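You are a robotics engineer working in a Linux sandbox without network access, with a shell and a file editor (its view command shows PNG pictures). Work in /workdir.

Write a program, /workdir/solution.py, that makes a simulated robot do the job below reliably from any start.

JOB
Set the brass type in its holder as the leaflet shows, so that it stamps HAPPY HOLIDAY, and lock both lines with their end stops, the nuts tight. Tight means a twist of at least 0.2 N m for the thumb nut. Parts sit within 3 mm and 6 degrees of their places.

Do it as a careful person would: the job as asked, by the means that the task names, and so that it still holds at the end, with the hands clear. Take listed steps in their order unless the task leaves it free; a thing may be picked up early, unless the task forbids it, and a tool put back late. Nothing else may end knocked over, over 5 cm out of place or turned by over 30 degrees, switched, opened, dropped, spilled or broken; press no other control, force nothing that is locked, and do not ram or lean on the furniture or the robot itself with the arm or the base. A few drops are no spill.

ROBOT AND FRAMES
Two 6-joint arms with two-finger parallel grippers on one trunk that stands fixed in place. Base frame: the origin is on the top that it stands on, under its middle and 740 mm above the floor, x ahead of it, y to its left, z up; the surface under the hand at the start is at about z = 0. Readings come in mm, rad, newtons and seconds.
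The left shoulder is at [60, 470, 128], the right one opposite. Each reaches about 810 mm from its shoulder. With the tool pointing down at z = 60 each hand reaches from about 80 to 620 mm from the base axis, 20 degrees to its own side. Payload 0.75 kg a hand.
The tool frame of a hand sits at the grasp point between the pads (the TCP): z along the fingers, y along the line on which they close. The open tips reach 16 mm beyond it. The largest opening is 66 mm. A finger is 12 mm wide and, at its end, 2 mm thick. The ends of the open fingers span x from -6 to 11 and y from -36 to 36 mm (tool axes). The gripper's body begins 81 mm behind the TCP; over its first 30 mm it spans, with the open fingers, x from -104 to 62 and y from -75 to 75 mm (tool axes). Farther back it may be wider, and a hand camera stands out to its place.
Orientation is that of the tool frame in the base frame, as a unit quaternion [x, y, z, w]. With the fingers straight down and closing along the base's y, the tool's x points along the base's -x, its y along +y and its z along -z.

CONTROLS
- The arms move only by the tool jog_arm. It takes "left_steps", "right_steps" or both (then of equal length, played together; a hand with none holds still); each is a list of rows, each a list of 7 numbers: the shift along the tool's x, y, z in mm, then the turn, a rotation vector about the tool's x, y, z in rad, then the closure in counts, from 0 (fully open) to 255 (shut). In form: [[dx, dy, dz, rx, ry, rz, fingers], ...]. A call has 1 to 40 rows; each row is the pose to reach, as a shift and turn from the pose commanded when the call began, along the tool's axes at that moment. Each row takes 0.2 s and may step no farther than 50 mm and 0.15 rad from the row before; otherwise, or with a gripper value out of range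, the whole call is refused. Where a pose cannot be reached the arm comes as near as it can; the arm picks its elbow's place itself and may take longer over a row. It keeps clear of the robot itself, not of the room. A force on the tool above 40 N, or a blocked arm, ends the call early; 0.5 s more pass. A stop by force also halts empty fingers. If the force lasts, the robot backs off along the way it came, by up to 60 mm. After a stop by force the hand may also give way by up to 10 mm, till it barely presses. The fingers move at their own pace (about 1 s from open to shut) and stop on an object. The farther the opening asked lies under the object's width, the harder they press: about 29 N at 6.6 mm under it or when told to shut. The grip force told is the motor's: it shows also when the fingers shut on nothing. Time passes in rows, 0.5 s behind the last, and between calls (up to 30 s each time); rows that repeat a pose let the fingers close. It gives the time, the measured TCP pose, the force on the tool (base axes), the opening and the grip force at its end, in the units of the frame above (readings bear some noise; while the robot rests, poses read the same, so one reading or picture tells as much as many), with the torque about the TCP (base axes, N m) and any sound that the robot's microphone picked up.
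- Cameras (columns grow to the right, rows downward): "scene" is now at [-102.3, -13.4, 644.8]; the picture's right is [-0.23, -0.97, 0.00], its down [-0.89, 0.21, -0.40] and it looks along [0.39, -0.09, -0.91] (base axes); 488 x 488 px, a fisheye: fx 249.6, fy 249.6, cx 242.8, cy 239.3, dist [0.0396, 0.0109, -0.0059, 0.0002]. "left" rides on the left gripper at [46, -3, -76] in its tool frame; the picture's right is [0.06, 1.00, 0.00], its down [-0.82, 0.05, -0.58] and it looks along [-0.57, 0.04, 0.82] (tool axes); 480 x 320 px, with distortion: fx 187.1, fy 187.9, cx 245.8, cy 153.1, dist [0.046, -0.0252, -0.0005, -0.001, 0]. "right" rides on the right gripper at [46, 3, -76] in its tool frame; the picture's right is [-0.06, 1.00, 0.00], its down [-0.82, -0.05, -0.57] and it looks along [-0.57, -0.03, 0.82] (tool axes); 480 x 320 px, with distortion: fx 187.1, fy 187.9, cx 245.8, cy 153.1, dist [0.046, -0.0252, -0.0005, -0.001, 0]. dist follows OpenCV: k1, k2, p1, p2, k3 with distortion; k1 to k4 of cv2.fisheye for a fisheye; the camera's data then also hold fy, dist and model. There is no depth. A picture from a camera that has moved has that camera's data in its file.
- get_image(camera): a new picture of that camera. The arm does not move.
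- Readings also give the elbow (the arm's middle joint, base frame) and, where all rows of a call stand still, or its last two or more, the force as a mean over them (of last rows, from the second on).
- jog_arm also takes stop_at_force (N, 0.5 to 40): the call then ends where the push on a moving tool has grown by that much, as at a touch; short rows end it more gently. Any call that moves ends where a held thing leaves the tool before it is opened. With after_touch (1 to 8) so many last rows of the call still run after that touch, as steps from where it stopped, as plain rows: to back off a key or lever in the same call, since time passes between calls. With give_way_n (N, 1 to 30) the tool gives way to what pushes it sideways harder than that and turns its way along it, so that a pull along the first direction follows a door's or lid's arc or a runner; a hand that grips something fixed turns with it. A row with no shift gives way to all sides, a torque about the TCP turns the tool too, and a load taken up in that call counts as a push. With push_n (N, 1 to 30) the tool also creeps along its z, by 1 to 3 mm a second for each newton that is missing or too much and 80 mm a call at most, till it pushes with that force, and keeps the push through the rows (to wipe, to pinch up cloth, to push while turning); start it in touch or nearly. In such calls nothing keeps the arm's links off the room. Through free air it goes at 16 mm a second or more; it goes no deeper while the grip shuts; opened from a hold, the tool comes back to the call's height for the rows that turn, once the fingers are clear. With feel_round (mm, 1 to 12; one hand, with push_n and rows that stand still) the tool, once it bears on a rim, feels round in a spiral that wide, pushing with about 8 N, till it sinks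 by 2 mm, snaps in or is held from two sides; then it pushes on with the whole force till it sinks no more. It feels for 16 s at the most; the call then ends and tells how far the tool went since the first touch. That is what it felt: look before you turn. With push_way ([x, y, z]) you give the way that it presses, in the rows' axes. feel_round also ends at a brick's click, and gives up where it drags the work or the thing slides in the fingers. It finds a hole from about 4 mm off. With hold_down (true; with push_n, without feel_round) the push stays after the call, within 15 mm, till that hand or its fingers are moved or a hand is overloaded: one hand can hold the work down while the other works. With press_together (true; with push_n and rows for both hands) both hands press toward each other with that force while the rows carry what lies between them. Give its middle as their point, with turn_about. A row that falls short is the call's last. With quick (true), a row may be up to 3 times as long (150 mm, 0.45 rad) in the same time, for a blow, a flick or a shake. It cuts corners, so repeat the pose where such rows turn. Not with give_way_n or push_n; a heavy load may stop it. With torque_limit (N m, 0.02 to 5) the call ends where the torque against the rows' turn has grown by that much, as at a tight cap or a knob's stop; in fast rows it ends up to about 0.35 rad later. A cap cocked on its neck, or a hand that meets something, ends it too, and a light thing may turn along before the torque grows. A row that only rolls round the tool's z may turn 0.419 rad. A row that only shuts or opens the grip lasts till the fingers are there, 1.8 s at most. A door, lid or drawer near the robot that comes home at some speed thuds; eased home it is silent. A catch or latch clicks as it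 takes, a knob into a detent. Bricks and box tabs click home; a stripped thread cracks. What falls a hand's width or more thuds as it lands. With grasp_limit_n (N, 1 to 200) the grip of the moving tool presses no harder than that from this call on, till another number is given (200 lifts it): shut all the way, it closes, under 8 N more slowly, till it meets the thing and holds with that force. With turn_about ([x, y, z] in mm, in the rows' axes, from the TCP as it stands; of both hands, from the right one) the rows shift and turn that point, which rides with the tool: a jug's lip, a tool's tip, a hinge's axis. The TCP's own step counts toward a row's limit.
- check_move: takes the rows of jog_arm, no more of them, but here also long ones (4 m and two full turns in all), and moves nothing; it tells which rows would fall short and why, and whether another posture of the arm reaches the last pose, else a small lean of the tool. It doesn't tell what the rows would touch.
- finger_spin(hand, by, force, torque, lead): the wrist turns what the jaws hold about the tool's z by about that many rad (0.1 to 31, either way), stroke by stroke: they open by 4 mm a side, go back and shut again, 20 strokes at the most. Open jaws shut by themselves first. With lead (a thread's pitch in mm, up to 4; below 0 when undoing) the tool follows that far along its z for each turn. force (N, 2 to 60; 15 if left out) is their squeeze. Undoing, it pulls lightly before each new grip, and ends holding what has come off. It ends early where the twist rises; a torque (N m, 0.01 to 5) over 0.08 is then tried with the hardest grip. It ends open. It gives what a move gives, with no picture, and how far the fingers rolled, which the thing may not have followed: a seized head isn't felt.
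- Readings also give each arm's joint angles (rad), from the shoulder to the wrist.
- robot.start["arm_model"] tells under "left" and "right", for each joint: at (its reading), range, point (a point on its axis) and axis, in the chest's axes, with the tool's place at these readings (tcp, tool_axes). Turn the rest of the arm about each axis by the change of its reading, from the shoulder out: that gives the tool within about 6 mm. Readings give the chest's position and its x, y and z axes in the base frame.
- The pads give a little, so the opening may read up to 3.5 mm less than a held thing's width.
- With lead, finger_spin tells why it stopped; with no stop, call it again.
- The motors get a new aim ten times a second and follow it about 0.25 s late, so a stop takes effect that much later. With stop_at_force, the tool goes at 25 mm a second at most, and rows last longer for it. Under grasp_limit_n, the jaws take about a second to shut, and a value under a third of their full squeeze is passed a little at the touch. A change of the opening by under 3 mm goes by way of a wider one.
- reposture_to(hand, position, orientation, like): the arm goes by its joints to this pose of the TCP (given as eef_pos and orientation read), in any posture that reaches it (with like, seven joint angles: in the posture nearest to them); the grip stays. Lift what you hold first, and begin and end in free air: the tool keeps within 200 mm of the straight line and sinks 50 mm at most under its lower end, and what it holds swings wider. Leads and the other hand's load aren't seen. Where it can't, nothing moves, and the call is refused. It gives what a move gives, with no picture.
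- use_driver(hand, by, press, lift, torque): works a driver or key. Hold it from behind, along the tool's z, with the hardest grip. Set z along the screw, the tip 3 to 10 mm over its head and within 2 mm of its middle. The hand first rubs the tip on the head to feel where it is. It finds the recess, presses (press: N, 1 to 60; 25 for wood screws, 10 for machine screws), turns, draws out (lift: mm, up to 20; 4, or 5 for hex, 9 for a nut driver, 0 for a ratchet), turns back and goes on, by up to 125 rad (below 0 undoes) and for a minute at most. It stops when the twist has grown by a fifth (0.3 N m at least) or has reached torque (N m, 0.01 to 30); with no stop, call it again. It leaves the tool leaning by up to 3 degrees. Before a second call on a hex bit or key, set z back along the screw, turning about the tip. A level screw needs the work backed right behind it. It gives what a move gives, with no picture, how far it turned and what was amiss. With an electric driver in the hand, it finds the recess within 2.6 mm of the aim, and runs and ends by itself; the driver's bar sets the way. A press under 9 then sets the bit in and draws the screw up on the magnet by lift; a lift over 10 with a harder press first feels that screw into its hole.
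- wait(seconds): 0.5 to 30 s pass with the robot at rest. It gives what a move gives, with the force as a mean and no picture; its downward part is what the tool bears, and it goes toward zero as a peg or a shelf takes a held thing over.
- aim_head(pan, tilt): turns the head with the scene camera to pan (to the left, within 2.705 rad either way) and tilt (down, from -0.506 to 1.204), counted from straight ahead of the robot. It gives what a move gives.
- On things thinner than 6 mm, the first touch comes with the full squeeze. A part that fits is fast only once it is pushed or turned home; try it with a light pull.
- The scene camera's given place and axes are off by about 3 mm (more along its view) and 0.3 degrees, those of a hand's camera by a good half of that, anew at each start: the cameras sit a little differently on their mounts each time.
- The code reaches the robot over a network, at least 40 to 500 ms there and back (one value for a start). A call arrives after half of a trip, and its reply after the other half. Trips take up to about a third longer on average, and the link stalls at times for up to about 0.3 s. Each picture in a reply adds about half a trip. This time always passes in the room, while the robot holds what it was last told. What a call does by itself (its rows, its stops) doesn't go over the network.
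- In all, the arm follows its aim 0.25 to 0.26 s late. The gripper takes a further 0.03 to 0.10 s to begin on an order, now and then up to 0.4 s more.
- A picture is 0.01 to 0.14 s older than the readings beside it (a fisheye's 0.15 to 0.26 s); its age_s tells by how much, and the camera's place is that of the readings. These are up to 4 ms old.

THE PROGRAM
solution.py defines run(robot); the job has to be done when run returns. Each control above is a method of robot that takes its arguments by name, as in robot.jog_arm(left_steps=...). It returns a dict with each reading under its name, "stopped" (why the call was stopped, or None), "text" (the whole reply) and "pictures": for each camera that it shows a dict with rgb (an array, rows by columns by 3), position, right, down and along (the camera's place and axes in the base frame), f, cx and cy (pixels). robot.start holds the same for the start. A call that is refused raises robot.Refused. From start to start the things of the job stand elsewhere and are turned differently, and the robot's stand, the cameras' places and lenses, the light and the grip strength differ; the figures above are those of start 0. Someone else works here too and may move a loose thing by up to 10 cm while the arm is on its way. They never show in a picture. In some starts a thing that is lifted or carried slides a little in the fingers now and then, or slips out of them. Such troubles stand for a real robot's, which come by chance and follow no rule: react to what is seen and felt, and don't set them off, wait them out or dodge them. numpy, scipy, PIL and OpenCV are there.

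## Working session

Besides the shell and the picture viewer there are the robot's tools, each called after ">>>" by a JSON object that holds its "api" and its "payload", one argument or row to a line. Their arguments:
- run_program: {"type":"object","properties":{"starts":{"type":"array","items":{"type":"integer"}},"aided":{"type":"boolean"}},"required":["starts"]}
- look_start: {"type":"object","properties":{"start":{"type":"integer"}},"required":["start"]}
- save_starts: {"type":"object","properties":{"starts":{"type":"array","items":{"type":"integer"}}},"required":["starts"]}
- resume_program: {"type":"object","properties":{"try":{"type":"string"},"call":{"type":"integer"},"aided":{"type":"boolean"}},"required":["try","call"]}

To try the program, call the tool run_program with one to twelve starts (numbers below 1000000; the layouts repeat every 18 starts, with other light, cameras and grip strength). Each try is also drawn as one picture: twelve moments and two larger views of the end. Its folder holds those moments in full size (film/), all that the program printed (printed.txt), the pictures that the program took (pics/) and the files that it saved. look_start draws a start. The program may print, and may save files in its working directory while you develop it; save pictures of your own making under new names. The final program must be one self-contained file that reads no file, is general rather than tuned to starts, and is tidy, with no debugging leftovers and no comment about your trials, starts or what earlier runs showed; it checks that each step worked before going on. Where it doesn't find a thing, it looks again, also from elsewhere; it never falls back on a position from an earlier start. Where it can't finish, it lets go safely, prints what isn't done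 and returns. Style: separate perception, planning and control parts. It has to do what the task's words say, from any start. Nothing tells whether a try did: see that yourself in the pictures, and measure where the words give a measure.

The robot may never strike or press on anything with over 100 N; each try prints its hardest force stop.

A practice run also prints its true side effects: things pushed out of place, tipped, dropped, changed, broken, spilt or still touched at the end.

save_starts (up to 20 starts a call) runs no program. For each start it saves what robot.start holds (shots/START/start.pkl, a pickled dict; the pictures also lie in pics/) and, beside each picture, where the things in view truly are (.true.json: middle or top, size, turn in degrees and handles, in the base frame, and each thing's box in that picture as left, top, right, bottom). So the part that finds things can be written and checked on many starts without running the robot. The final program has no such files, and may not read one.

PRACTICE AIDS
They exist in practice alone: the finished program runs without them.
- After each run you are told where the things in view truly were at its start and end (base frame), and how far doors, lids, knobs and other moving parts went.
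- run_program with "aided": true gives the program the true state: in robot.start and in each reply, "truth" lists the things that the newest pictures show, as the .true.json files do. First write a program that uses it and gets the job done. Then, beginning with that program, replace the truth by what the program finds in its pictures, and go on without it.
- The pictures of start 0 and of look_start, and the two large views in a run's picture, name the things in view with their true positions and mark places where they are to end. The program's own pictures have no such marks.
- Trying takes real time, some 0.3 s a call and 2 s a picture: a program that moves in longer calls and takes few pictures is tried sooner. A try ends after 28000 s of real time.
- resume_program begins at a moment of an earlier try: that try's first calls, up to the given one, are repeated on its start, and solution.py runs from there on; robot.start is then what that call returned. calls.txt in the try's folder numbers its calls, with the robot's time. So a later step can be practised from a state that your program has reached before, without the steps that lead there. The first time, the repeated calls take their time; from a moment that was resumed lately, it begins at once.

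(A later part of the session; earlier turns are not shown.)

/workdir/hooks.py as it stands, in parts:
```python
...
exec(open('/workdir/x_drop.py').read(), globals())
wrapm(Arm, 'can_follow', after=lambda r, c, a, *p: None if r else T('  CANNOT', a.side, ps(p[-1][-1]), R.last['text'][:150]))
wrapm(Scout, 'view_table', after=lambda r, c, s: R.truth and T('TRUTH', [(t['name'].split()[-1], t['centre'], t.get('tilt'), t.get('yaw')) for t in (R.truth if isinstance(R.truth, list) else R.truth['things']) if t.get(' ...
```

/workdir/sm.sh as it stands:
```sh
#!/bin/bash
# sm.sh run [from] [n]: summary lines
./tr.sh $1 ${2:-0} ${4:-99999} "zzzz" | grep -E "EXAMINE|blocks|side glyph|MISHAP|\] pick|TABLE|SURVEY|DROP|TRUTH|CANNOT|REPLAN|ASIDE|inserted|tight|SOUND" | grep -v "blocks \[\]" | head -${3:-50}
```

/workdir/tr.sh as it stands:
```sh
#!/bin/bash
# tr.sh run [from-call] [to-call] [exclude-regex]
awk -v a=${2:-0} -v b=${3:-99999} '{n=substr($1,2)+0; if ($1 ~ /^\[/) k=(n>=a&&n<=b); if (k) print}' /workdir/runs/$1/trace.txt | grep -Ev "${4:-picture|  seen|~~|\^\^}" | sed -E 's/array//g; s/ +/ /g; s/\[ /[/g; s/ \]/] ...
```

```bash
cd /workdir; sed -i 's/|CANNOT//' sm.sh; sed -i "s/R.last\['text'\]\[:150\]/R.last['text'].split('(', 1)[-1][:60]/" hooks.py; W=210 ./sm.sh 016_start4 340 26; echo; W=210 ./sm.sh 016_start10 300 45
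```

```text
[366 706s] side glyph ('L', 22.0, 14, np.float64(6.309333699702049))
[366 706s] EXAMINE [434.05 -177.15 23. 0.] [('L', ([434.05, -177.15, 14. , 2.68]), ([23., 22., 14.]))]
[390 732s] blocks [('[248.5 -25.2 19.] yaw -18', ([20.9, 20.9]))]
[394 746s] side glyph None
[403 773s] side glyph ('I', 22.0, 10, np.float64(5.664305932318085))
[403 773s] EXAMINE [248.5 -25.25 23. 0.] [('L', ([434.05, -177.15, 14. , 2.68]), ([23., 22., 14.])), ('I', ([248.5 , -25.25, 10. , 2.82]), ([23., 22., 10.]))]
[716 1529s] MISHAP no way to bring O to its place
[721 1538s] TABLE parts HEHPYYANA**PnsLDn unexplained [('block', ([432., -172.])), ('block', ([246., -24.]))]
[721 1538s] TRUTH [('o', [436.0, -173.0, 9.0], 90, 155.0), ('i', [246.0, -24.0, 5.0], 90, -13.0), ('stop', [179.0, 64.0, 11.0], 90, -179.0)]
[761 1647s] TABLE parts HEHPYYANA**PnsLDn unexplained [('block', ([432., -172.])), ('block', ([246., -24.]))]
[761 1647s] TRUTH [('o', [436.0, -173.0, 9.0], 90, 155.0), ('i', [246.0, -24.0, 5.0], 90, -13.0), ('stop', [179.0, 64.0, 11.0], 90, -179.0)]
[784 1716s] blocks [('[434.2 -177.7 19.] yaw -28', ([22.15, 22.13]))]
[811 1732s] side glyph None
[814 1744s] side glyph ('L', 22.0, 14, np.float64(3.9914188855375263))
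[814 1744s] EXAMINE [434.22 -177.67 23. 0.] [('L', ([434.22, -177.67, 14. , 1.08]), ([23., 22., 14.]))]
[839 1770s] blocks [('[250. -26.6 19.] yaw 68', ([20. , 17.49]))]
[867 1798s] blocks [('[251.9 -27. 19.] yaw 72', ([19.32, 14.1]))]
[873 1820s] side glyph None
[880 1844s] side glyph ('L', 22.0, 14, np.float64(3.2344092171251058))
[880 1844s] EXAMINE [251.88 -26.98 23. 0.] [('L', ([434.22, -177.67, 14. , 1.08]), ([23., 22., 14.])), ('L', ([251.88, -26.98, 14. , -1.89]), ([23., 22., 14.]))]
[880 1844s] MISHAP no way to bring O to its place
[887 1863s] TABLE parts HEHPYYANA**PnsLDn unexplained [('block', ([432., -172.])), ('block', ([246., -24.]))]
[887 1863s] TRUTH [('o', [436.0, -173.0, 9.0], 90, 155.0), ('i', [246.0, -24.0, 5.0], 90, -13.0), ('stop', [179.0, 64.0, 11.0], 90, -179.0)]

[309 508s] DROP nut table [320. -440.]
[318 530s] TABLE parts HEP*NYYAAnHP*s unexplained [('block', ([330., -444.])), ('block', ([184., -230.])), ('block', ([432., -226.])), ('block', ([142., 216.])), ('block', ([484., 246.])), ('stop', ([197., 140.
[318 530s] TRUTH [('i', [187.0, -231.0, 5.0], 90, 113.0)]
[366 653s] pick right O standing [433.7 -230.2 28.] yaw -131 tilt 0 gap 7 cost 0.0 final
[386 692s] inserted 0.729893336974019
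[397 711s] pick left L standing [482.4 242.9 23.] yaw 165 tilt 0 gap 7 cost 0.0 relay [260. -60. 23.] yaw -150
[423 768s] pick right L standing [259.7 -60.1 23.] yaw -150 tilt 0 gap 7 cost 0.0 final
[446 813s] inserted -0.8597030179847494
[458 835s] TABLE parts HEP*NYYAAnHP*sDs unexplained [('block', ([330., -446.])), ('block', ([184., -230.]))]
[458 835s] TRUTH [('i', [187.0, -231.0, 5.0], 90, 113.0)]
[482 881s] blocks [('[329.1 -443.7 19.] yaw 56', ([20.75, 12.29]))]
[486 895s] side glyph None
[489 904s] side glyph None
[489 904s] EXAMINE [329.1 -443.73 23. 0.] [('block', ([329.1 , -443.73, 23. , 0.98]), ([20.7, 12.3, 23.]))]
[492 914s] blocks [('[184.8 -234.4 19.] yaw 27', ([18.61, 14.36]))]
[492 914s] EXAMINE [184.8 -234.35 23. 0.] [('block', ([329.1 , -443.73, 23. , 0.98]), ([20.7, 12.3, 23.])), ('block', ([184.8 , -234.35, 23. , 0.46]), ([18.6, 14.4, 23.]))]
[494 914s] pick right block lying [329.1 -443.7 23.] yaw 56 tilt 36 gap 7 cost 3.0 relay [269.8 -417.6 15.9] yaw 60
[515 957s] pick right block lying [184.8 -234.4 23.] yaw 27 tilt 36 gap 7 cost 3.0 relay [220. -300.6 14.9] yaw 90
[558 1056s] TABLE parts HEP*NYYAAnHP*sDs unexplained [('block', ([278., -408.])), ('block', ([226., -284.]))]
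[558 1056s] TRUTH [('i', [225.0, -285.0, 11.0], 90, -90.0)]
[582 1101s] blocks [('[277.9 -407.3 19.] yaw 56', ([23.66, 12.29]))]
[585 1108s] side glyph None
[588 1117s] side glyph None
[588 1117s] EXAMINE [277.87 -407.33 23. 0.] [('block', ([277.87, -407.33, 23. , 0.98]), ([23.7, 12.3, 23.]))]
[592 1130s] blocks [('[222.3 -284.8 19.] yaw -3', ([21.26, 10.81]))]
[595 1135s] side glyph None
[598 1144s] side glyph None
[598 1144s] EXAMINE [222.26 -284.77 23. 0.] [('block', ([277.87, -407.33, 23. , 0.98]), ([23.7, 12.3, 23.])), ('block', ([222.26, -284.77, 23. , -0.06]), ([21.3, 10.8, 23.]))]
[604 1144s] pick right block lying [277.9 -407.3 23.] yaw 56 tilt 36 gap 7 cost 3.0 relay [322.6 -390. 17.4] yaw -30
[638 1185s] pick right block lying [222.3 -284.8 23.] yaw -3 tilt 28 gap 7 cost 2.3 relay [222.4 -329.9 16.2] yaw -30
[660 1231s] pick right I standing [328.8 -389.6 23.] yaw -121 tilt 0 gap 7 cost 0.0 final
[664 1243s] REPLAN
[687 1296s] TABLE parts HEP*NYYAAnHP*sDs unexplained [('block', ([332., -396.])), ('block', ([232., -332.]))]
[687 1296s] TRUTH [('i', [233.0, -332.0, 12.0], 180, -120.0)]
[705 1336s] blocks [('[332.1 -396. 19.] yaw -34', ([23.66, 12.84]))]
[708 1341s] side glyph None
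[711 1349s] side glyph None
[711 1349s] EXAMINE [332.1 -395.98 23. 0.] [('block', ([332.1 , -395.98, 23. , -0.59]), ([23.7, 12.8, 23.]))]
[714 1358s] blocks [('[230.7 -332.5 19.] yaw -30', ([20.35, 10.48]))]
[741 1370s] side glyph None
[741 1370s] EXAMINE [230.71 -332.51 23. 0.] [('block', ([332.1 , -395.98, 23. , -0.59]), ([23.7, 12.8, 23.])), ('block', ([230.71, -332.51, 23. , -0.52]), ([20.3, 10.5, 23.]))]
[743 1370s] pick right block lying [332.1 -396. 23.] yaw -34 tilt 36 gap 7 cost 3.0 relay [282.6 -430. 17.4] yaw -30
[763 1410s] pick right block lying [230.7 -332.5 23.] yaw -30 tilt 36 gap 7 cost 3.0 relay [240. -300.4 15.7] yaw 90
[803 1506s] TABLE parts HEP*NYYAAnHP*sDs unexplained [('block', ([292., -436.])), ('block', ([242., -290.]))]
[803 1506s] TRUTH [('i', [245.0, -290.0, 11.0], 90, 0.0)]
```

```bash
cd /workdir && ls && wc -l src/*.py
```

```text
__pycache__
build.py
cal.py
cal0.pkl
cap.txt
chain.py
crop.py
det4.pkl
dev.py
e1.py
e2.py
ed.py
explore.py
geo.py
gl.py
hooks.py
kin.py
mont.py
pics
pics.py
plan.json
prog.py
runs
shots
sm.sh
solution.py
solution_dev.py
src
src_bak1
src_bak2
st1.py
start0
t1.py
t10.py
t11.py
t12.py
t13.py
t14.py
t15.py
t16.py
t17.py
t18.py
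t19.py
t2.py
t20.py
t21.py
t22.py
t23.py
t24.py
t25.py
t26.py
t27.py
t28.py
t29.py
t3.py
t30.py
t4.py
t5.py
t6.py
t7.py
t8.py
t9.py
text.npy
tr.sh
v
x_check.py
x_drop.py
x_nut.py
   180 src/1_common.py
   421 src/2_pictures.py
    97 src/3_table.py
   274 src/4_atlas.py
   358 src/5_plan.py
   167 src/6_arm.py
   617 src/7_job.py
  2114 total
```

```bash
cd /workdir && cat src/1_common.py src/2_pictures.py
```

```text
"""Sets brass type in its holder to stamp HAPPY HOLIDAY and locks both lines.

Lengths are in mm, angles in rad, poses are 4 x 4 matrices in the base frame.
"""
import functools
import itertools
from collections import namedtuple
from dataclasses import dataclass, field

import cv2
import numpy as np
from scipy.spatial.transform import Rotation

# =============================================================================
# The job and its things
# =============================================================================

# The holder's frame lies on the table, under the middle of the end bar's inner face. Its x
# runs along the channels toward that bar, its y away from the robot. Each line is given, as
# in the leaflet, from the bar on, with the y of its channel.
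LINES = (("*HAPPY*", 25.0), ("HOLIDAY", -25.0))
PLATE_SIZE, PLATE_MIDDLE, PLATE_TOP = (242.0, 119.0), -79.0, 12.0
RAIL_LENGTH, RAIL_TOP = 130.0, 18.0
STUD_X, STUD_TOP = -146.4, 30.0
BOLT_X, BOLT_Y = (-188.5, 33.0), 48.5
TRAY_FLOOR, TRAY_RIM = 5.0, 11.0
LEAFLET_WIDTH, LEAFLET_HEIGHT, LEAFLET_LEAN = 420.0, 258.0, np.radians(30)
NUT_PITCH, NUT_TRAVEL = 1.0, 6.0
TWIST_WANTED, TWIST_ENOUGH = 0.35, 0.26  # N m, with a margin for the wrist's own friction

# A part's frame lies in the middle of its top, with z up. Parts are set with the holder's axes.
TYPE_WIDTH = {"*": 14, "A": 18, "D": 17, "E": 15, "H": 17, "I": 10, "L": 14, "N": 18, "O": 18,
              "P": 15, "Y": 16}
SIZE = {kind: (width, 22.0, 23.0) for kind, width in TYPE_WIDTH.items()}
SIZE.update(stop=(70.0, 21.0, 10.0), nut=(26.0, 26.0, 12.0), block=(24.0, 24.0, 23.0))
SAME_WHEN_TURNED = {"*", "H", "I", "N", "O", "stop"}
GLYPH_RELIEF = 3.0

SIDES = ("left", "right")
FINGERTIP, PINCH = 16.0, np.array([2.5, 0.0, 12.0])

# The head's post and the arms' bases as upright cylinders: x, y, top, radius.
ROBOT_BODY = ([(0, 0, 55, 52), (0, 0, 140, 36), (-15, 0, 700, 24), (-45, 0, 700, 24)]
              + [(x, y, top, radius) for y in (-470, 470)
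                 for x, top, radius in ((60, 12, 105), (60, 175, 70), (-40, 80, 60))])


def rot(axis, angle):
    c, s = np.cos(angle), np.sin(angle)
    return np.array({"x": [[1, 0, 0], [0, c, -s], [0, s, c]],
                     "y": [[c, 0, s], [0, 1, 0], [-s, 0, c]],
                     "z": [[c, -s, 0], [s, c, 0], [0, 0, 1]]}[axis], float)


def frame(position=(0, 0, 0), rotation=None):
    pose = np.eye(4)
    pose[:3, 3] = position
    if rotation is not None:
        pose[:3, :3] = rotation
    return pose


def level(x, y, z, yaw):
    return frame((x, y, z), rot("z", yaw))


def raised(pose, height):
    return frame((0, 0, height)) @ pose


def inverse(pose):
    return frame(-pose[:3, :3].T @ pose[:3, 3], pose[:3, :3].T)


def carry(pose, points):
    """The points of a frame, in the frame in which its pose is given."""
    return np.asarray(points, float) @ pose[:3, :3].T + pose[:3, 3]


def yaw_of(pose):
    return np.arctan2(pose[1, 0], pose[0, 0])


def wrap(angle, period=2 * np.pi):
    return (angle + period / 2) % period - period / 2


def turn_vector(rotation):
    return Rotation.from_matrix(rotation).as_rotvec()


def turn_matrix(vector):
    return Rotation.from_rotvec(vector).as_matrix()


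def apart(a, b):
    """The distance of two points, seen from above."""
    return np.hypot(a[0] - b[0], a[1] - b[1])


def depth_within(pose, size, points):
    """How far points lie inside a rectangle, seen along its z."""
    return np.min(np.divide(size[:2], 2) - np.abs(carry(inverse(pose), points)[..., :2]), -1)


def box_corners(pose, size):
    return carry(pose, np.array(list(itertools.product((-.5, .5), (-.5, .5), (-1, 0)))) * size)


class Chain:
    """An arm's kinematics: waist, shoulder, elbow, forearm roll, wrist pitch and wrist roll."""

    JOINTS = [0, 1, 3, 4, 5, 6]

    def __init__(self, start, side):
        model = start["arm_model"][side]
        chest = np.round(start["chest position"])
        points = np.array(model["point"])[self.JOINTS] + chest
        tool = frame(model["tcp"] + chest, squared(np.transpose(model["tool_axes"])))
        roll_sign = np.sign(model["axis"][0][2])
        self.signs = np.array([roll_sign, 1, 1, roll_sign, 1, roll_sign])
        self.limits = np.sort(np.array(model["range"])[self.JOINTS] * self.signs[:, None]).T
        self.shoulder = points[1]
        self.upper = np.linalg.norm(points[2] - points[1])
        self.crank = np.arccos((points[2, 2] - points[1, 2]) / self.upper) - model["at"][1]
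        self.fore = np.linalg.norm(points[4] - points[2])
        self.hand = np.linalg.norm(tool[:3, 3] - points[4])
        self.mount = inverse(tool) @ picture_pose(start["pictures"][side])

    def links(self, q):
        """The tool's pose, and a point on each joint's axis with that axis."""
        waist = rot("z", q[0])
        fore = waist @ rot("y", q[1] + q[2])
        rolled = fore @ rot("z", q[3])
        tool = rolled @ rot("y", q[4]) @ rot("z", q[5])
        elbow = self.shoulder + self.upper * waist @ rot("y", q[1] + self.crank)[:, 2]
        wrist = elbow + self.fore * fore[:, 2]
        points = np.array([self.shoulder, self.shoulder, elbow, wrist, wrist, wrist])
        axes = np.array([waist[:, 2], waist[:, 1], waist[:, 1], fore[:, 2], rolled[:, 1],
                         tool[:, 2]])
        return frame(wrist + self.hand * tool[:, 2], tool), points, axes

    def pose(self, q):
        return self.links(q)[0]

    def jacobian(self, q, point=(0, 0, 0)):
        """How a point of the tool shifts and the tool turns with each joint."""
        tool, points, axes = self.links(q)
        return np.vstack([np.cross(axes, carry(tool, point) - points).T, axes.T])

    def joints(self, pose):
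        """The posture with the elbow up that gives a pose; the arm is stretched beyond reach."""
        x, y, z = pose[:3, 3] - self.hand * pose[:3, 2] - self.shoulder
        span = np.sqrt(x * x + y * y + z * z)
        cosine = (span ** 2 - self.upper ** 2 - self.fore ** 2) / (2 * self.upper * self.fore)
        bend = np.arccos(np.clip(cosine, -1, 1))
        lean = np.arccos(z / span) - np.arctan2(self.fore * np.sin(bend),
                                                self.upper + self.fore * np.cos(bend))
        waist = np.arctan2(y, x)
        w = (rot("z", waist) @ rot("y", lean + bend)).T @ pose[:3, :3]
        return np.array([waist, lean - self.crank, bend + self.crank, np.arctan2(w[1, 2], w[0, 2]),
                         np.arccos(np.clip(w[2, 2], -1, 1)), np.arctan2(w[2, 1], -w[2, 0])])

    def at_ease(self, q, lenient=False):
        """Whether a posture keeps off the joints' limits and off a straight elbow or wrist."""
        spare = 0.04 if lenient else 0.11
        return bool(np.all(q > self.limits[0] + spare) and np.all(q < self.limits[1] - spare)
                    and q[2] > self.crank + 0.13 + 1.8 * spare and q[4] > 0.24 + spare
                    and abs(q[3]) < 1.41 - spare)


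def squared(axes):
    """The rotation nearest to three rounded axes."""
    u, _, v = np.linalg.svd(axes)
    return u @ v


def picture_pose(picture):
    axes = np.transpose([picture["right"], picture["down"], picture["along"]])
    return frame(picture["position"], squared(axes))
# =============================================================================
# Perception: pictures
# =============================================================================

TABLE_COLOUR = np.array([90, 150, 115], np.float32)


def sample(image, pixels):
    """An image's values at any array of (column, row) pairs."""
    count = pixels[..., 0].size
    padded = np.zeros((count + -count % 256, 2), np.float32)
    padded[:count] = pixels.reshape(-1, 2)
    values = cv2.remap(image, padded.reshape(-1, 256, 2), None, cv2.INTER_LINEAR,
                       borderMode=cv2.BORDER_REPLICATE)
    return values.reshape(-1, *image.shape[2:])[:count].reshape(pixels.shape[:-1] + image.shape[2:])


def disc(diameter):
    return cv2.getStructuringElement(cv2.MORPH_ELLIPSE, (diameter, diameter))


def opened(mask, diameter):
    return cv2.morphologyEx(mask.astype(np.uint8), cv2.MORPH_OPEN, disc(diameter)) > 0


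def closed(mask, diameter):
    return cv2.morphologyEx(mask.astype(np.uint8), cv2.MORPH_CLOSE, disc(diameter)) > 0


def grown(mask, diameter):
    return cv2.dilate(mask.astype(np.uint8), disc(diameter)) > 0


def regions(mask):
    """The (column, row) pairs of each connected region, the largest first."""
    count, labels = cv2.connectedComponents(mask.astype(np.uint8))
    found = [np.argwhere(labels == label)[:, ::-1] for label in range(1, count)]
    return sorted(found, key=len, reverse=True)


def grid(half_x, half_y, step):
    """Points in a frame's x-y plane, in rows along x."""
    x, y = (np.arange(-round(half / step), round(half / step) + 1) * step
            for half in (half_x, half_y))
    return np.stack([*np.meshgrid(x, y), np.zeros((len(y), len(x)))], -1)


def rectangles(points, mask):
    """The pose and size of the rectangle round each region of a grid, its longer side along x."""
    for cells in regions(mask):
        region = points[cells[:, 1], cells[:, 0]]
        corners = cv2.boxPoints(cv2.minAreaRect(np.float32(region[:, :2])))
        short, long = sorted(np.diff(corners[:3], axis=0), key=np.linalg.norm)
        size = np.linalg.norm([long, short], axis=1) + apart(points[0, 0], points[0, 1])
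        yield level(*corners.mean(0), region[0, 2], np.arctan2(long[1], long[0])), size


class Picture:
    """A picture with its camera's lens and pose."""

    def __init__(self, data):
        self.pose = picture_pose(data)
        self.focal = np.array([data["f"], data.get("fy", data["f"])])
        self.centre = np.array([data["cx"], data["cy"]])
        self.lens = np.array(data["dist"], float)
        self.fisheye = data["model"] == "fisheye"
        self.rgb = np.asarray(data["rgb"], np.float32) + 4
        red, green, blue = np.moveaxis(self.rgb, -1, 0)
        self.channel = {"light": 0.35 * red + 0.6 * green + 0.05 * blue, "yellow": red - blue,
                        "colour": np.minimum(np.log(green / red), 0.4)}

    def project(self, points):
        x, y, z = np.moveaxis(carry(inverse(self.pose), points), -1, 0)
        if self.fisheye:
            radius = np.hypot(x, y) + 1e-9
            angle = np.arctan2(radius, z)
            scale = angle * np.polyval([*self.lens[3::-1], 1], angle ** 2) / radius
            return np.stack([x * scale, y * scale], -1) * self.focal + self.centre
        z = np.maximum(z, 0.55 * np.hypot(x, y) + 1e-9)
        x, y = x / z, y / z
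        k1, k2, p1, p2, k3 = self.lens
        r2 = x * x + y * y
        scale = 1 + r2 * (k1 + r2 * (k2 + r2 * k3))
        return np.stack([x * scale + 2 * p1 * x * y + p2 * (r2 + 2 * x * x),
                         y * scale + 2 * p2 * x * y + p1 * (r2 + 2 * y * y)],
                        -1) * self.focal + self.centre

    def read(self, image, points):
        return sample(image, self.project(points))


class HandPicture(Picture):
    """A hand camera's picture. Its pose is put right by the Atlas."""

    def __init__(self, data, side, chain, opening):
        super().__init__(data)
        self.side, self.opening, self.mount = side, opening, chain.mount
        self.joints = chain.joints(self.pose @ inverse(chain.mount))

    def range_to(self, point):
        return np.linalg.norm(point - self.pose[:3, 3])

    def shows(self, points):
        """Whether all these points lie in the picture and clear of the fingers."""
        pixels = self.project(points)
        eye = self.mount[:3, 3]
        rays = carry(inverse(self.pose), points) @ self.mount[:3, :3].T
        past_the_tips = -rays[:, 0] < 0.41 * rays[:, 2]
        to_fingers_back = np.minimum(1, (eye[0] + 8) / np.maximum(-rays[:, 0], 1))
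        between = np.abs(eye[1] + rays[:, 1] * to_fingers_back) < self.opening / 2
        return bool(np.all(past_the_tips | between) and np.all(pixels > 1)
                    and np.all(pixels < np.array(self.rgb.shape[1::-1]) - 2))

    def on_plane(self, pixels, height):
        """Where the rays of some pixels meet a level plane; rays that run flat are left out."""
        matrix = np.vstack([np.c_[np.diag(self.focal), self.centre], [0, 0, 1]])
        flat = cv2.undistortPoints(pixels.astype(float)[:, None], matrix, self.lens)[:, 0]
        rays = np.c_[flat, np.ones(len(flat))] @ self.pose[:3, :3].T
        rays = rays[rays[:, 2] < -0.45 * np.linalg.norm(rays, axis=1)]
        return self.pose[:3, 3] + rays * (height - self.pose[2, 3]) / rays[:, 2:]


# =============================================================================
# Perception: flat patterns (glyphs, the holder's words, the holes of stops and nuts)
# =============================================================================

Match = namedtuple("Match", "kind pose score")


class Pattern:
    """A drawing in a frame's x-y plane, compared with pictures within a window.

    The window lies on the drawing's ground, which is `relief` lower.
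    """

    STEP, HALF = 0.1, 420

    def __init__(self, kind, window, channel="light", ground=0.0, relief=0.0):
        self.kind, self.window, self.channel, self.relief = kind, window, channel, relief
        self.image = np.full((2 * self.HALF + 1,) * 2, ground, np.float32)
        self.blurred = {}

    def _cells(self, points):
        return np.round((np.array(points, float) / self.STEP + self.HALF) * 16).astype(np.int32)

    def stroke(self, lines, width, value=1.0):
        cv2.polylines(self.image, [self._cells(line) for line in lines], False, value,
                      round(width / self.STEP), shift=4)
        return self

    def fill(self, outline, value=1.0):
        cv2.fillPoly(self.image, [self._cells(outline)], value, shift=4)
        return self

    def values(self, points, blur):
        blur = round(blur, 1)
        if blur not in self.blurred:
            self.blurred[blur] = cv2.GaussianBlur(self.image, (0, 0), blur / self.STEP)
        return sample(self.blurred[blur], points[..., :2] / self.STEP + self.HALF)

    def outline(self, pose):
        return box_corners(pose, (2 * self.window[0], 2 * self.window[1], 0))

    def _blur(self, picture, pose):
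        pixels = 0.7 if self.channel in ("light", "unlike") else 1.3
        return max(0.3, pixels * picture.range_to(pose[:3, 3]) / picture.focal[0])

    def _window(self, picture, pose, margin=0.0):
        """Points of the drawing's plane through which the camera sees the window."""
        x, y, z = carry(inverse(pose), picture.pose[:3, 3])
        parallax = np.array([x, y, 0]) * self.relief / max(z, 0.7 * np.hypot(x, y))
        return grid(*np.add(self.window, margin), 0.5) + parallax

    def search(self, picture, pose, reach):
        """The best match among shifts of up to `reach` in the pattern's own plane."""
        drawn = self.values(self._window(picture, pose), self._blur(picture, pose))
        points = self._window(picture, pose, reach)
        seen = picture.read(picture.channel[self.channel], carry(pose, points))
        scores = cv2.matchTemplate(seen, drawn, cv2.TM_CCOEFF_NORMED)
        best = np.unravel_index(scores.argmax(), scores.shape)
        y, x = (np.array(best) - (np.array(scores.shape) - 1) / 2) * 0.5
        return Match(self.kind, pose @ frame((x, y, 0)), scores.max())

    def fit(self, picture, pose, free=(0, 1, 2, 5)):
        """Refines a pose. `free` picks from the shifts along and turns about its own axes."""
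        local = self._window(picture, pose).reshape(-1, 3)
        drawn = self.values(local, self._blur(picture, pose)).astype(float)
        lighting = np.linalg.qr(np.c_[np.ones(len(local)), local[:, :2], drawn])[0]
        shading, figure = lighting[:, :3], lighting[:, 3]
        image = picture.channel[self.channel]
        layers = np.dstack([image, *np.gradient(image)[::-1]])
        free = list(free)
        for _ in range(15):
            pixels = picture.project(carry(pose, local))
            seen = sample(layers, pixels).astype(float)
            by_shift = np.stack([np.sum((picture.project(carry(pose, local + 0.1 * axis)) - pixels)
                                        * seen[:, 1:], 1) / 0.1 for axis in np.eye(3)], 1)
            columns = np.c_[seen[:, 0], np.c_[by_shift, np.cross(local, by_shift)][:, free]]
            columns -= shading @ (shading.T @ columns)
            gain = figure @ columns
            score = gain[0] / (np.linalg.norm(columns[:, 0]) + 1e-9) * np.sign(figure @ drawn)
            if score < 0.2:
                break
            slopes = columns[:, 1:] - np.outer(columns[:, 0], gain[1:] / gain[0])
            step = np.zeros(6)
            step[free] = np.linalg.lstsq(slopes, gain[0] * figure - columns[:, 0], rcond=1e-6)[0]
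            step /= max(1, np.linalg.norm(step[:3]) / 5, np.linalg.norm(step[3:]) / 0.15)
            pose = pose @ frame(step[:3], turn_matrix(step[3:]))
            if np.linalg.norm(step[:3]) < 0.02 and np.linalg.norm(step[3:]) < 0.002:
                break
        return Match(self.kind, pose, score)


def arc(x, y, radius_x, radius_y, first=0, last=360):
    angles = np.radians(np.linspace(first, last, 33))
    return list(zip(x + radius_x * np.cos(angles), y + radius_y * np.sin(angles)))


def ring(radius):
    return np.c_[arc(0, 0, radius, radius), np.zeros(33)]


# The strokes of each sign as it reads, in a square from -1 to 1.
STROKES = {
    "<": [[(1, .65), (-1, -.1), (1, -.85)]],
    "A": [[(-1, -1), (0, 1), (1, -1)], [(-.7, -.4), (.7, -.4)]],
    "D": [[(-1, -1), (-1, 1), *arc(-.34, 0, 1.34, 1, 90, -90), (-1, -1)]],
    "E": [[(1, 1), (-1, 1), (-1, -1), (1, -1)], [(-1, 0), (.6, 0)]],
    "F": [[(1, 1), (-1, 1), (-1, -1)], [(-1, 0), (.7, 0)]],
    "H": [[(-1, -1), (-1, 1)], [(1, -1), (1, 1)], [(-1, 0), (1, 0)]],
    "I": [[(0, -1), (0, 1)], [(-1, 1), (1, 1)], [(-1, -1), (1, -1)]],
    "L": [[(-1, 1), (-1, -1), (1, -1)]],
    "N": [[(-1, -1), (-1, 1), (1, -1), (1, 1)]],
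    "O": [arc(0, 0, 1, 1)],
    "P": [[(-1, -1), (-1, 1), *arc(0, .42, 1, .58, 90, -90), (-1, -.16)]],
    "R": [[(-1, -1), (-1, 1), *arc(0, .48, .9, .52, 90, -90), (-1, -.04)], [(0, -.04), (1, -1)]],
    "S": [arc(0, .52, .9, .48, 40, 270) + arc(0, -.48, 1, .52, 90, -145)],
    "T": [[(-1, 1), (1, 1)], [(0, 1), (0, -1)]],
    "Y": [[(-1, 1), (0, -.1), (1, 1)], [(0, -.1), (0, -1)]],
}
GLYPH_HALF_WIDTH = {"A": 6.0, "D": 5.78, "E": 4.5, "H": 5.76, "I": 2.14, "L": 4.3, "N": 6.5,
                    "O": 6.23, "P": 4.73, "Y": 5.48}
STAR = [(0, 8.5), (2, 2), (6.2, 0), (2, -2), (0, -8.5), (-2, -2), (-6.2, 0), (-2, 2)]

# The words on the holder's middle rail: each sign with the x of its left and right side.
RAIL_WORDS = (
    (("E", -111.35, -107.9), ("N", -106.05, -102.55), ("D", -100.35, -96.65)),
    (("<", -90.85, -87.45), ("<", -86.3, -82.85), ("<", -81.75, -78.3)),
    (("F", -72.65, -69.3), ("I", -67.55, -67.55), ("R", -65.5, -61.85), ("S", -60.0, -56.6),
     ("T", -55.2, -51.4)),
    (("L", -47.7, -44.8), ("E", -43.2, -39.8), ("T", -38.5, -34.7), ("T", -33.8, -29.9),
     ("E", -28.5, -25.1), ("R", -23.2, -19.5)),
)


def glyph_pattern(kind):
    pattern = Pattern(kind, (TYPE_WIDTH[kind] / 2 - 1.5, 9.5), relief=GLYPH_RELIEF)
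    if kind == "*":
        return pattern.fill(STAR)
    mirrored = (-GLYPH_HALF_WIDTH[kind], 7.22)
    return pattern.stroke([np.multiply(line, mirrored) for line in STROKES[kind]], 2.8)


def word_pattern(word):
    """A word's pattern, and its place in the holder's frame."""
    first, last = word[0][1], word[-1][2]
    middle = (first + last) / 2
    pattern = Pattern("holder", ((last - first) / 2 + 2, 5.0), ground=1.0)
    for sign, left, right in word:
        scale, shift = ((right - left) / 2, 2.35), ((left + right) / 2 - middle, 0)
        pattern.stroke([np.multiply(line, scale) + shift for line in STROKES[sign]], 0.7, 0.0)
    return pattern, np.array([middle, 0, RAIL_TOP])


GLYPHS = {kind: glyph_pattern(kind) for kind in TYPE_WIDTH}
WORDS = [word_pattern(word) for word in RAIL_WORDS]
NUT = Pattern("nut", (15.0, 15.0), "yellow").fill(arc(0, 0, 12.7, 12.7)).fill(arc(0, 0, 3, 3), 0.3)
STOPS = [Pattern("stop", (38.0, 13.5), channel, ground=1.0).fill(
    [(-35, -10.5), (35, -10.5), (35, 10.5), (-35, 10.5)], 0.0) for channel in ("colour", "light")]
HOLES = {kind: Pattern(kind, (6.0, 6.0), "unlike").fill(arc(0, 0, radius, radius))
         for kind, radius in (("stop", 3.7), ("nut", 3.2))}


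class GlyphReader:
    """Finds the standing pieces of type in a hand camera's picture."""

    STEP, RADIUS, PLAY = 0.9, 15, 4

    def __init__(self):
        points = grid(*[self.RADIUS * self.STEP] * 2, self.STEP)
        self.inside = np.linalg.norm(points, axis=-1) <= self.RADIUS * self.STEP
        self.labels, drawings, windows = [], [], []
        for kind, pattern in GLYPHS.items():
            for yaw in np.radians(np.arange(0, 180 if kind in SAME_WHEN_TURNED else 360, 10)):
                local = points[self.inside] @ rot("z", yaw)
                window = np.all(np.abs(local[:, :2]) < np.add(pattern.window, 0.8), 1)
                drawn = pattern.values(local, 0.8)
                drawn = (drawn - drawn[window].mean()) * window
                self.labels.append((kind, yaw))
                drawings.append(drawn / np.linalg.norm(drawn))
                windows.append(window)
        self.drawings, self.windows = np.float32(drawings).T, np.float32(windows).T

    def read(self, picture, height=26.0):
        found = []
        for spot in self._bright_spots(picture, height):
            fits = [GLYPHS[guess.kind].fit(picture, guess.pose)
                    for guess in self._guesses(picture, spot)]
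            best = max(fits, key=lambda match: match.score, default=None)
            if (best and best.score > 0.87 and abs(best.pose[2, 3] - height) < 35
                    and picture.shows(GLYPHS[best.kind].outline(best.pose))
                    and all(apart(best.pose[:3, 3], other.pose[:3, 3]) > 8 for other in found)):
                found.append(best)
        return found

    @staticmethod
    def _bright_spots(picture, height):
        light = picture.channel["light"]
        ground = cv2.morphologyEx(light, cv2.MORPH_OPEN, disc(13))
        red, green, blue = np.moveaxis(picture.rgb, -1, 0)
        bright = ((light > 1.7 * ground) & (light > 0.85 * np.percentile(light, 80))
                  & (red > 0.85 * green) & (green > 1.08 * blue))
        for pixels in regions(grown(bright, 3)):
            points = picture.on_plane(pixels, height)
            if len(points) > 25:
                middle, size, _ = cv2.minAreaRect(np.float32(points[:, :2]))
                spot = np.array([*middle, height])
                if 10 < max(size) < 38 and picture.range_to(spot) < 250:
                    yield spot

    def _guesses(self, picture, spot):
        """The few kinds that fit best near a spot, each with its rough pose."""
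        points = spot + grid(*[(self.RADIUS + self.PLAY) * self.STEP] * 2, self.STEP)
        patch = picture.read(picture.channel["light"], points)
        shifted = np.lib.stride_tricks.sliding_window_view(patch - patch.mean(), self.inside.shape)
        seen = shifted[:, :, self.inside].reshape(-1, self.inside.sum())
        spread = seen ** 2 @ self.windows - (seen @ self.windows) ** 2 / self.windows.sum(0)
        scores = seen @ self.drawings / np.sqrt(np.maximum(spread, 1))
        shifts = grid(*[self.PLAY * self.STEP] * 2, self.STEP).reshape(-1, 3)
        guesses = {}
        for label in np.argsort(-scores.max(0))[:12]:
            kind, yaw = self.labels[label]
            score = scores[:, label].max()
            if kind not in guesses and score > max(0.45, scores.max() - 0.15):
                pose = level(*(spot + shifts[scores[:, label].argmax()]), yaw)
                guesses[kind] = Match(kind, pose, score)
        return list(guesses.values())[:3]


def find_stop(picture, pose, reach, on_steel=False):
    """A stop that lies within `reach` of a pose, or None."""
    pattern = STOPS[on_steel]
    turned = [pattern.search(picture, pose @ level(0, 0, 0, yaw), reach)
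              for yaw in np.radians((-14, -7, 0, 7, 14))]
    match = pattern.fit(picture, max(turned, key=lambda match: match.score).pose, free=(0, 1, 5))
    good = match.score > (0.52 if on_steel else 0.78)
    return match if good and picture.shows(box_corners(match.pose, (74, 25, 0))) else None


def find_nut(picture, pose, reach):
    """A nut that lies within `reach` of a pose, or None."""
    match = NUT.fit(picture, NUT.search(picture, pose, reach).pose, free=(0, 1))
    face = picture.read(picture.rgb, carry(match.pose, ring(8)))
    good = match.score > 0.85 and np.all(face[:, 0] > 1.5 * face[:, 2])
    good = good and picture.shows(NUT.outline(match.pose))
    return match if good and find_mark(picture, "nut", match.pose) is not None else None


def find_mark(picture, kind, pose, free=(0, 1)):
    """How a part's glyph or hole lies from where a pose has it, or None if it is not near."""
    if kind in HOLES:
        face = np.median(picture.read(picture.rgb, carry(pose, ring(7))), 0)
        picture.channel["unlike"] = np.minimum(
            np.linalg.norm(np.log(picture.rgb / face), axis=-1), 0.6)
    pattern, least = (HOLES[kind], 0.6) if kind in HOLES else (GLYPHS[kind], 0.82)
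    match = pattern.fit(picture, pattern.search(picture, pose, 5).pose, free)
    return inverse(pose) @ match.pose if match.score > least else None


def find_blocks(picture, point, reach, known):
    """The rectangles round blocks of brass near a point that are none of the known parts."""
    red, green, blue = np.moveaxis(np.log(picture.rgb), -1, 0)
    brass = np.float32((red + green) / 2 - blue > 0.7)
    for part in known:
        if apart(part.state, point) < reach + 60:
            corners = picture.project(box_corners(raised(part.pose, 1.5), np.add(part.size, 3)))
            cv2.fillConvexPoly(brass, cv2.convexHull(np.int32(corners.round())), 0.0)
    points = point + grid(reach, reach, 0.5)
    mask = opened(closed(picture.read(brass, points) > 0.5, 5), 13)
    return [(pose, size) for pose, size in rectangles(points, mask)
            if 15 < size[0] < 45 and size[1] > 7 and picture.shows(box_corners(pose, (*size, 0)))]


def find_side_glyph(picture, face, kinds):
    """The glyph on a lying block's side: `face` lies at that side's foot, with x pointing out.

    Gives the kind, the block's width and height, and the height of the glyph's middle.
    """
    found = []
    for kind, quarters in itertools.product(kinds, range(4)):
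        width, height = SIZE[kind][:2][::-1] if quarters % 2 else SIZE[kind][:2]
        upright = rot("z", np.pi / 2) @ rot("x", np.pi / 2) @ rot("z", quarters * np.pi / 2)
        pose, pattern = face @ frame((0, 0, height / 2), upright), GLYPHS[kind]
        match = pattern.fit(picture, pattern.search(picture, pose, 6).pose, free=(0, 1, 5))
        found.append((match.score, kind, width, height, match.pose[2, 3]))
    return max(found)[1:] if max(found)[0] > 0.78 else None


def find_words(picture, holder, reach):
    """The holder's words that a picture shows, as (place in the holder's frame, match)."""
    found = []
    for pattern, place in WORDS:
        pose = holder @ frame(place)
        if picture.range_to(pose[:3, 3]) < 190 and picture.shows(pattern.outline(pose)):
            match = pattern.fit(picture, pattern.search(picture, pose, reach).pose, free=(0, 1))
            if match.score > 0.7 and picture.shows(pattern.outline(match.pose)):
                found.append((place, match))
    shifts = np.array([match.pose[:3, 3] - carry(holder, place) for place, match in found])
    agreeing = [word for word, shift in zip(found, shifts)
                if np.sum(np.linalg.norm(shifts - shift, axis=1) < 2.0) > 1]
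    return found if reach < 4 else agreeing
```

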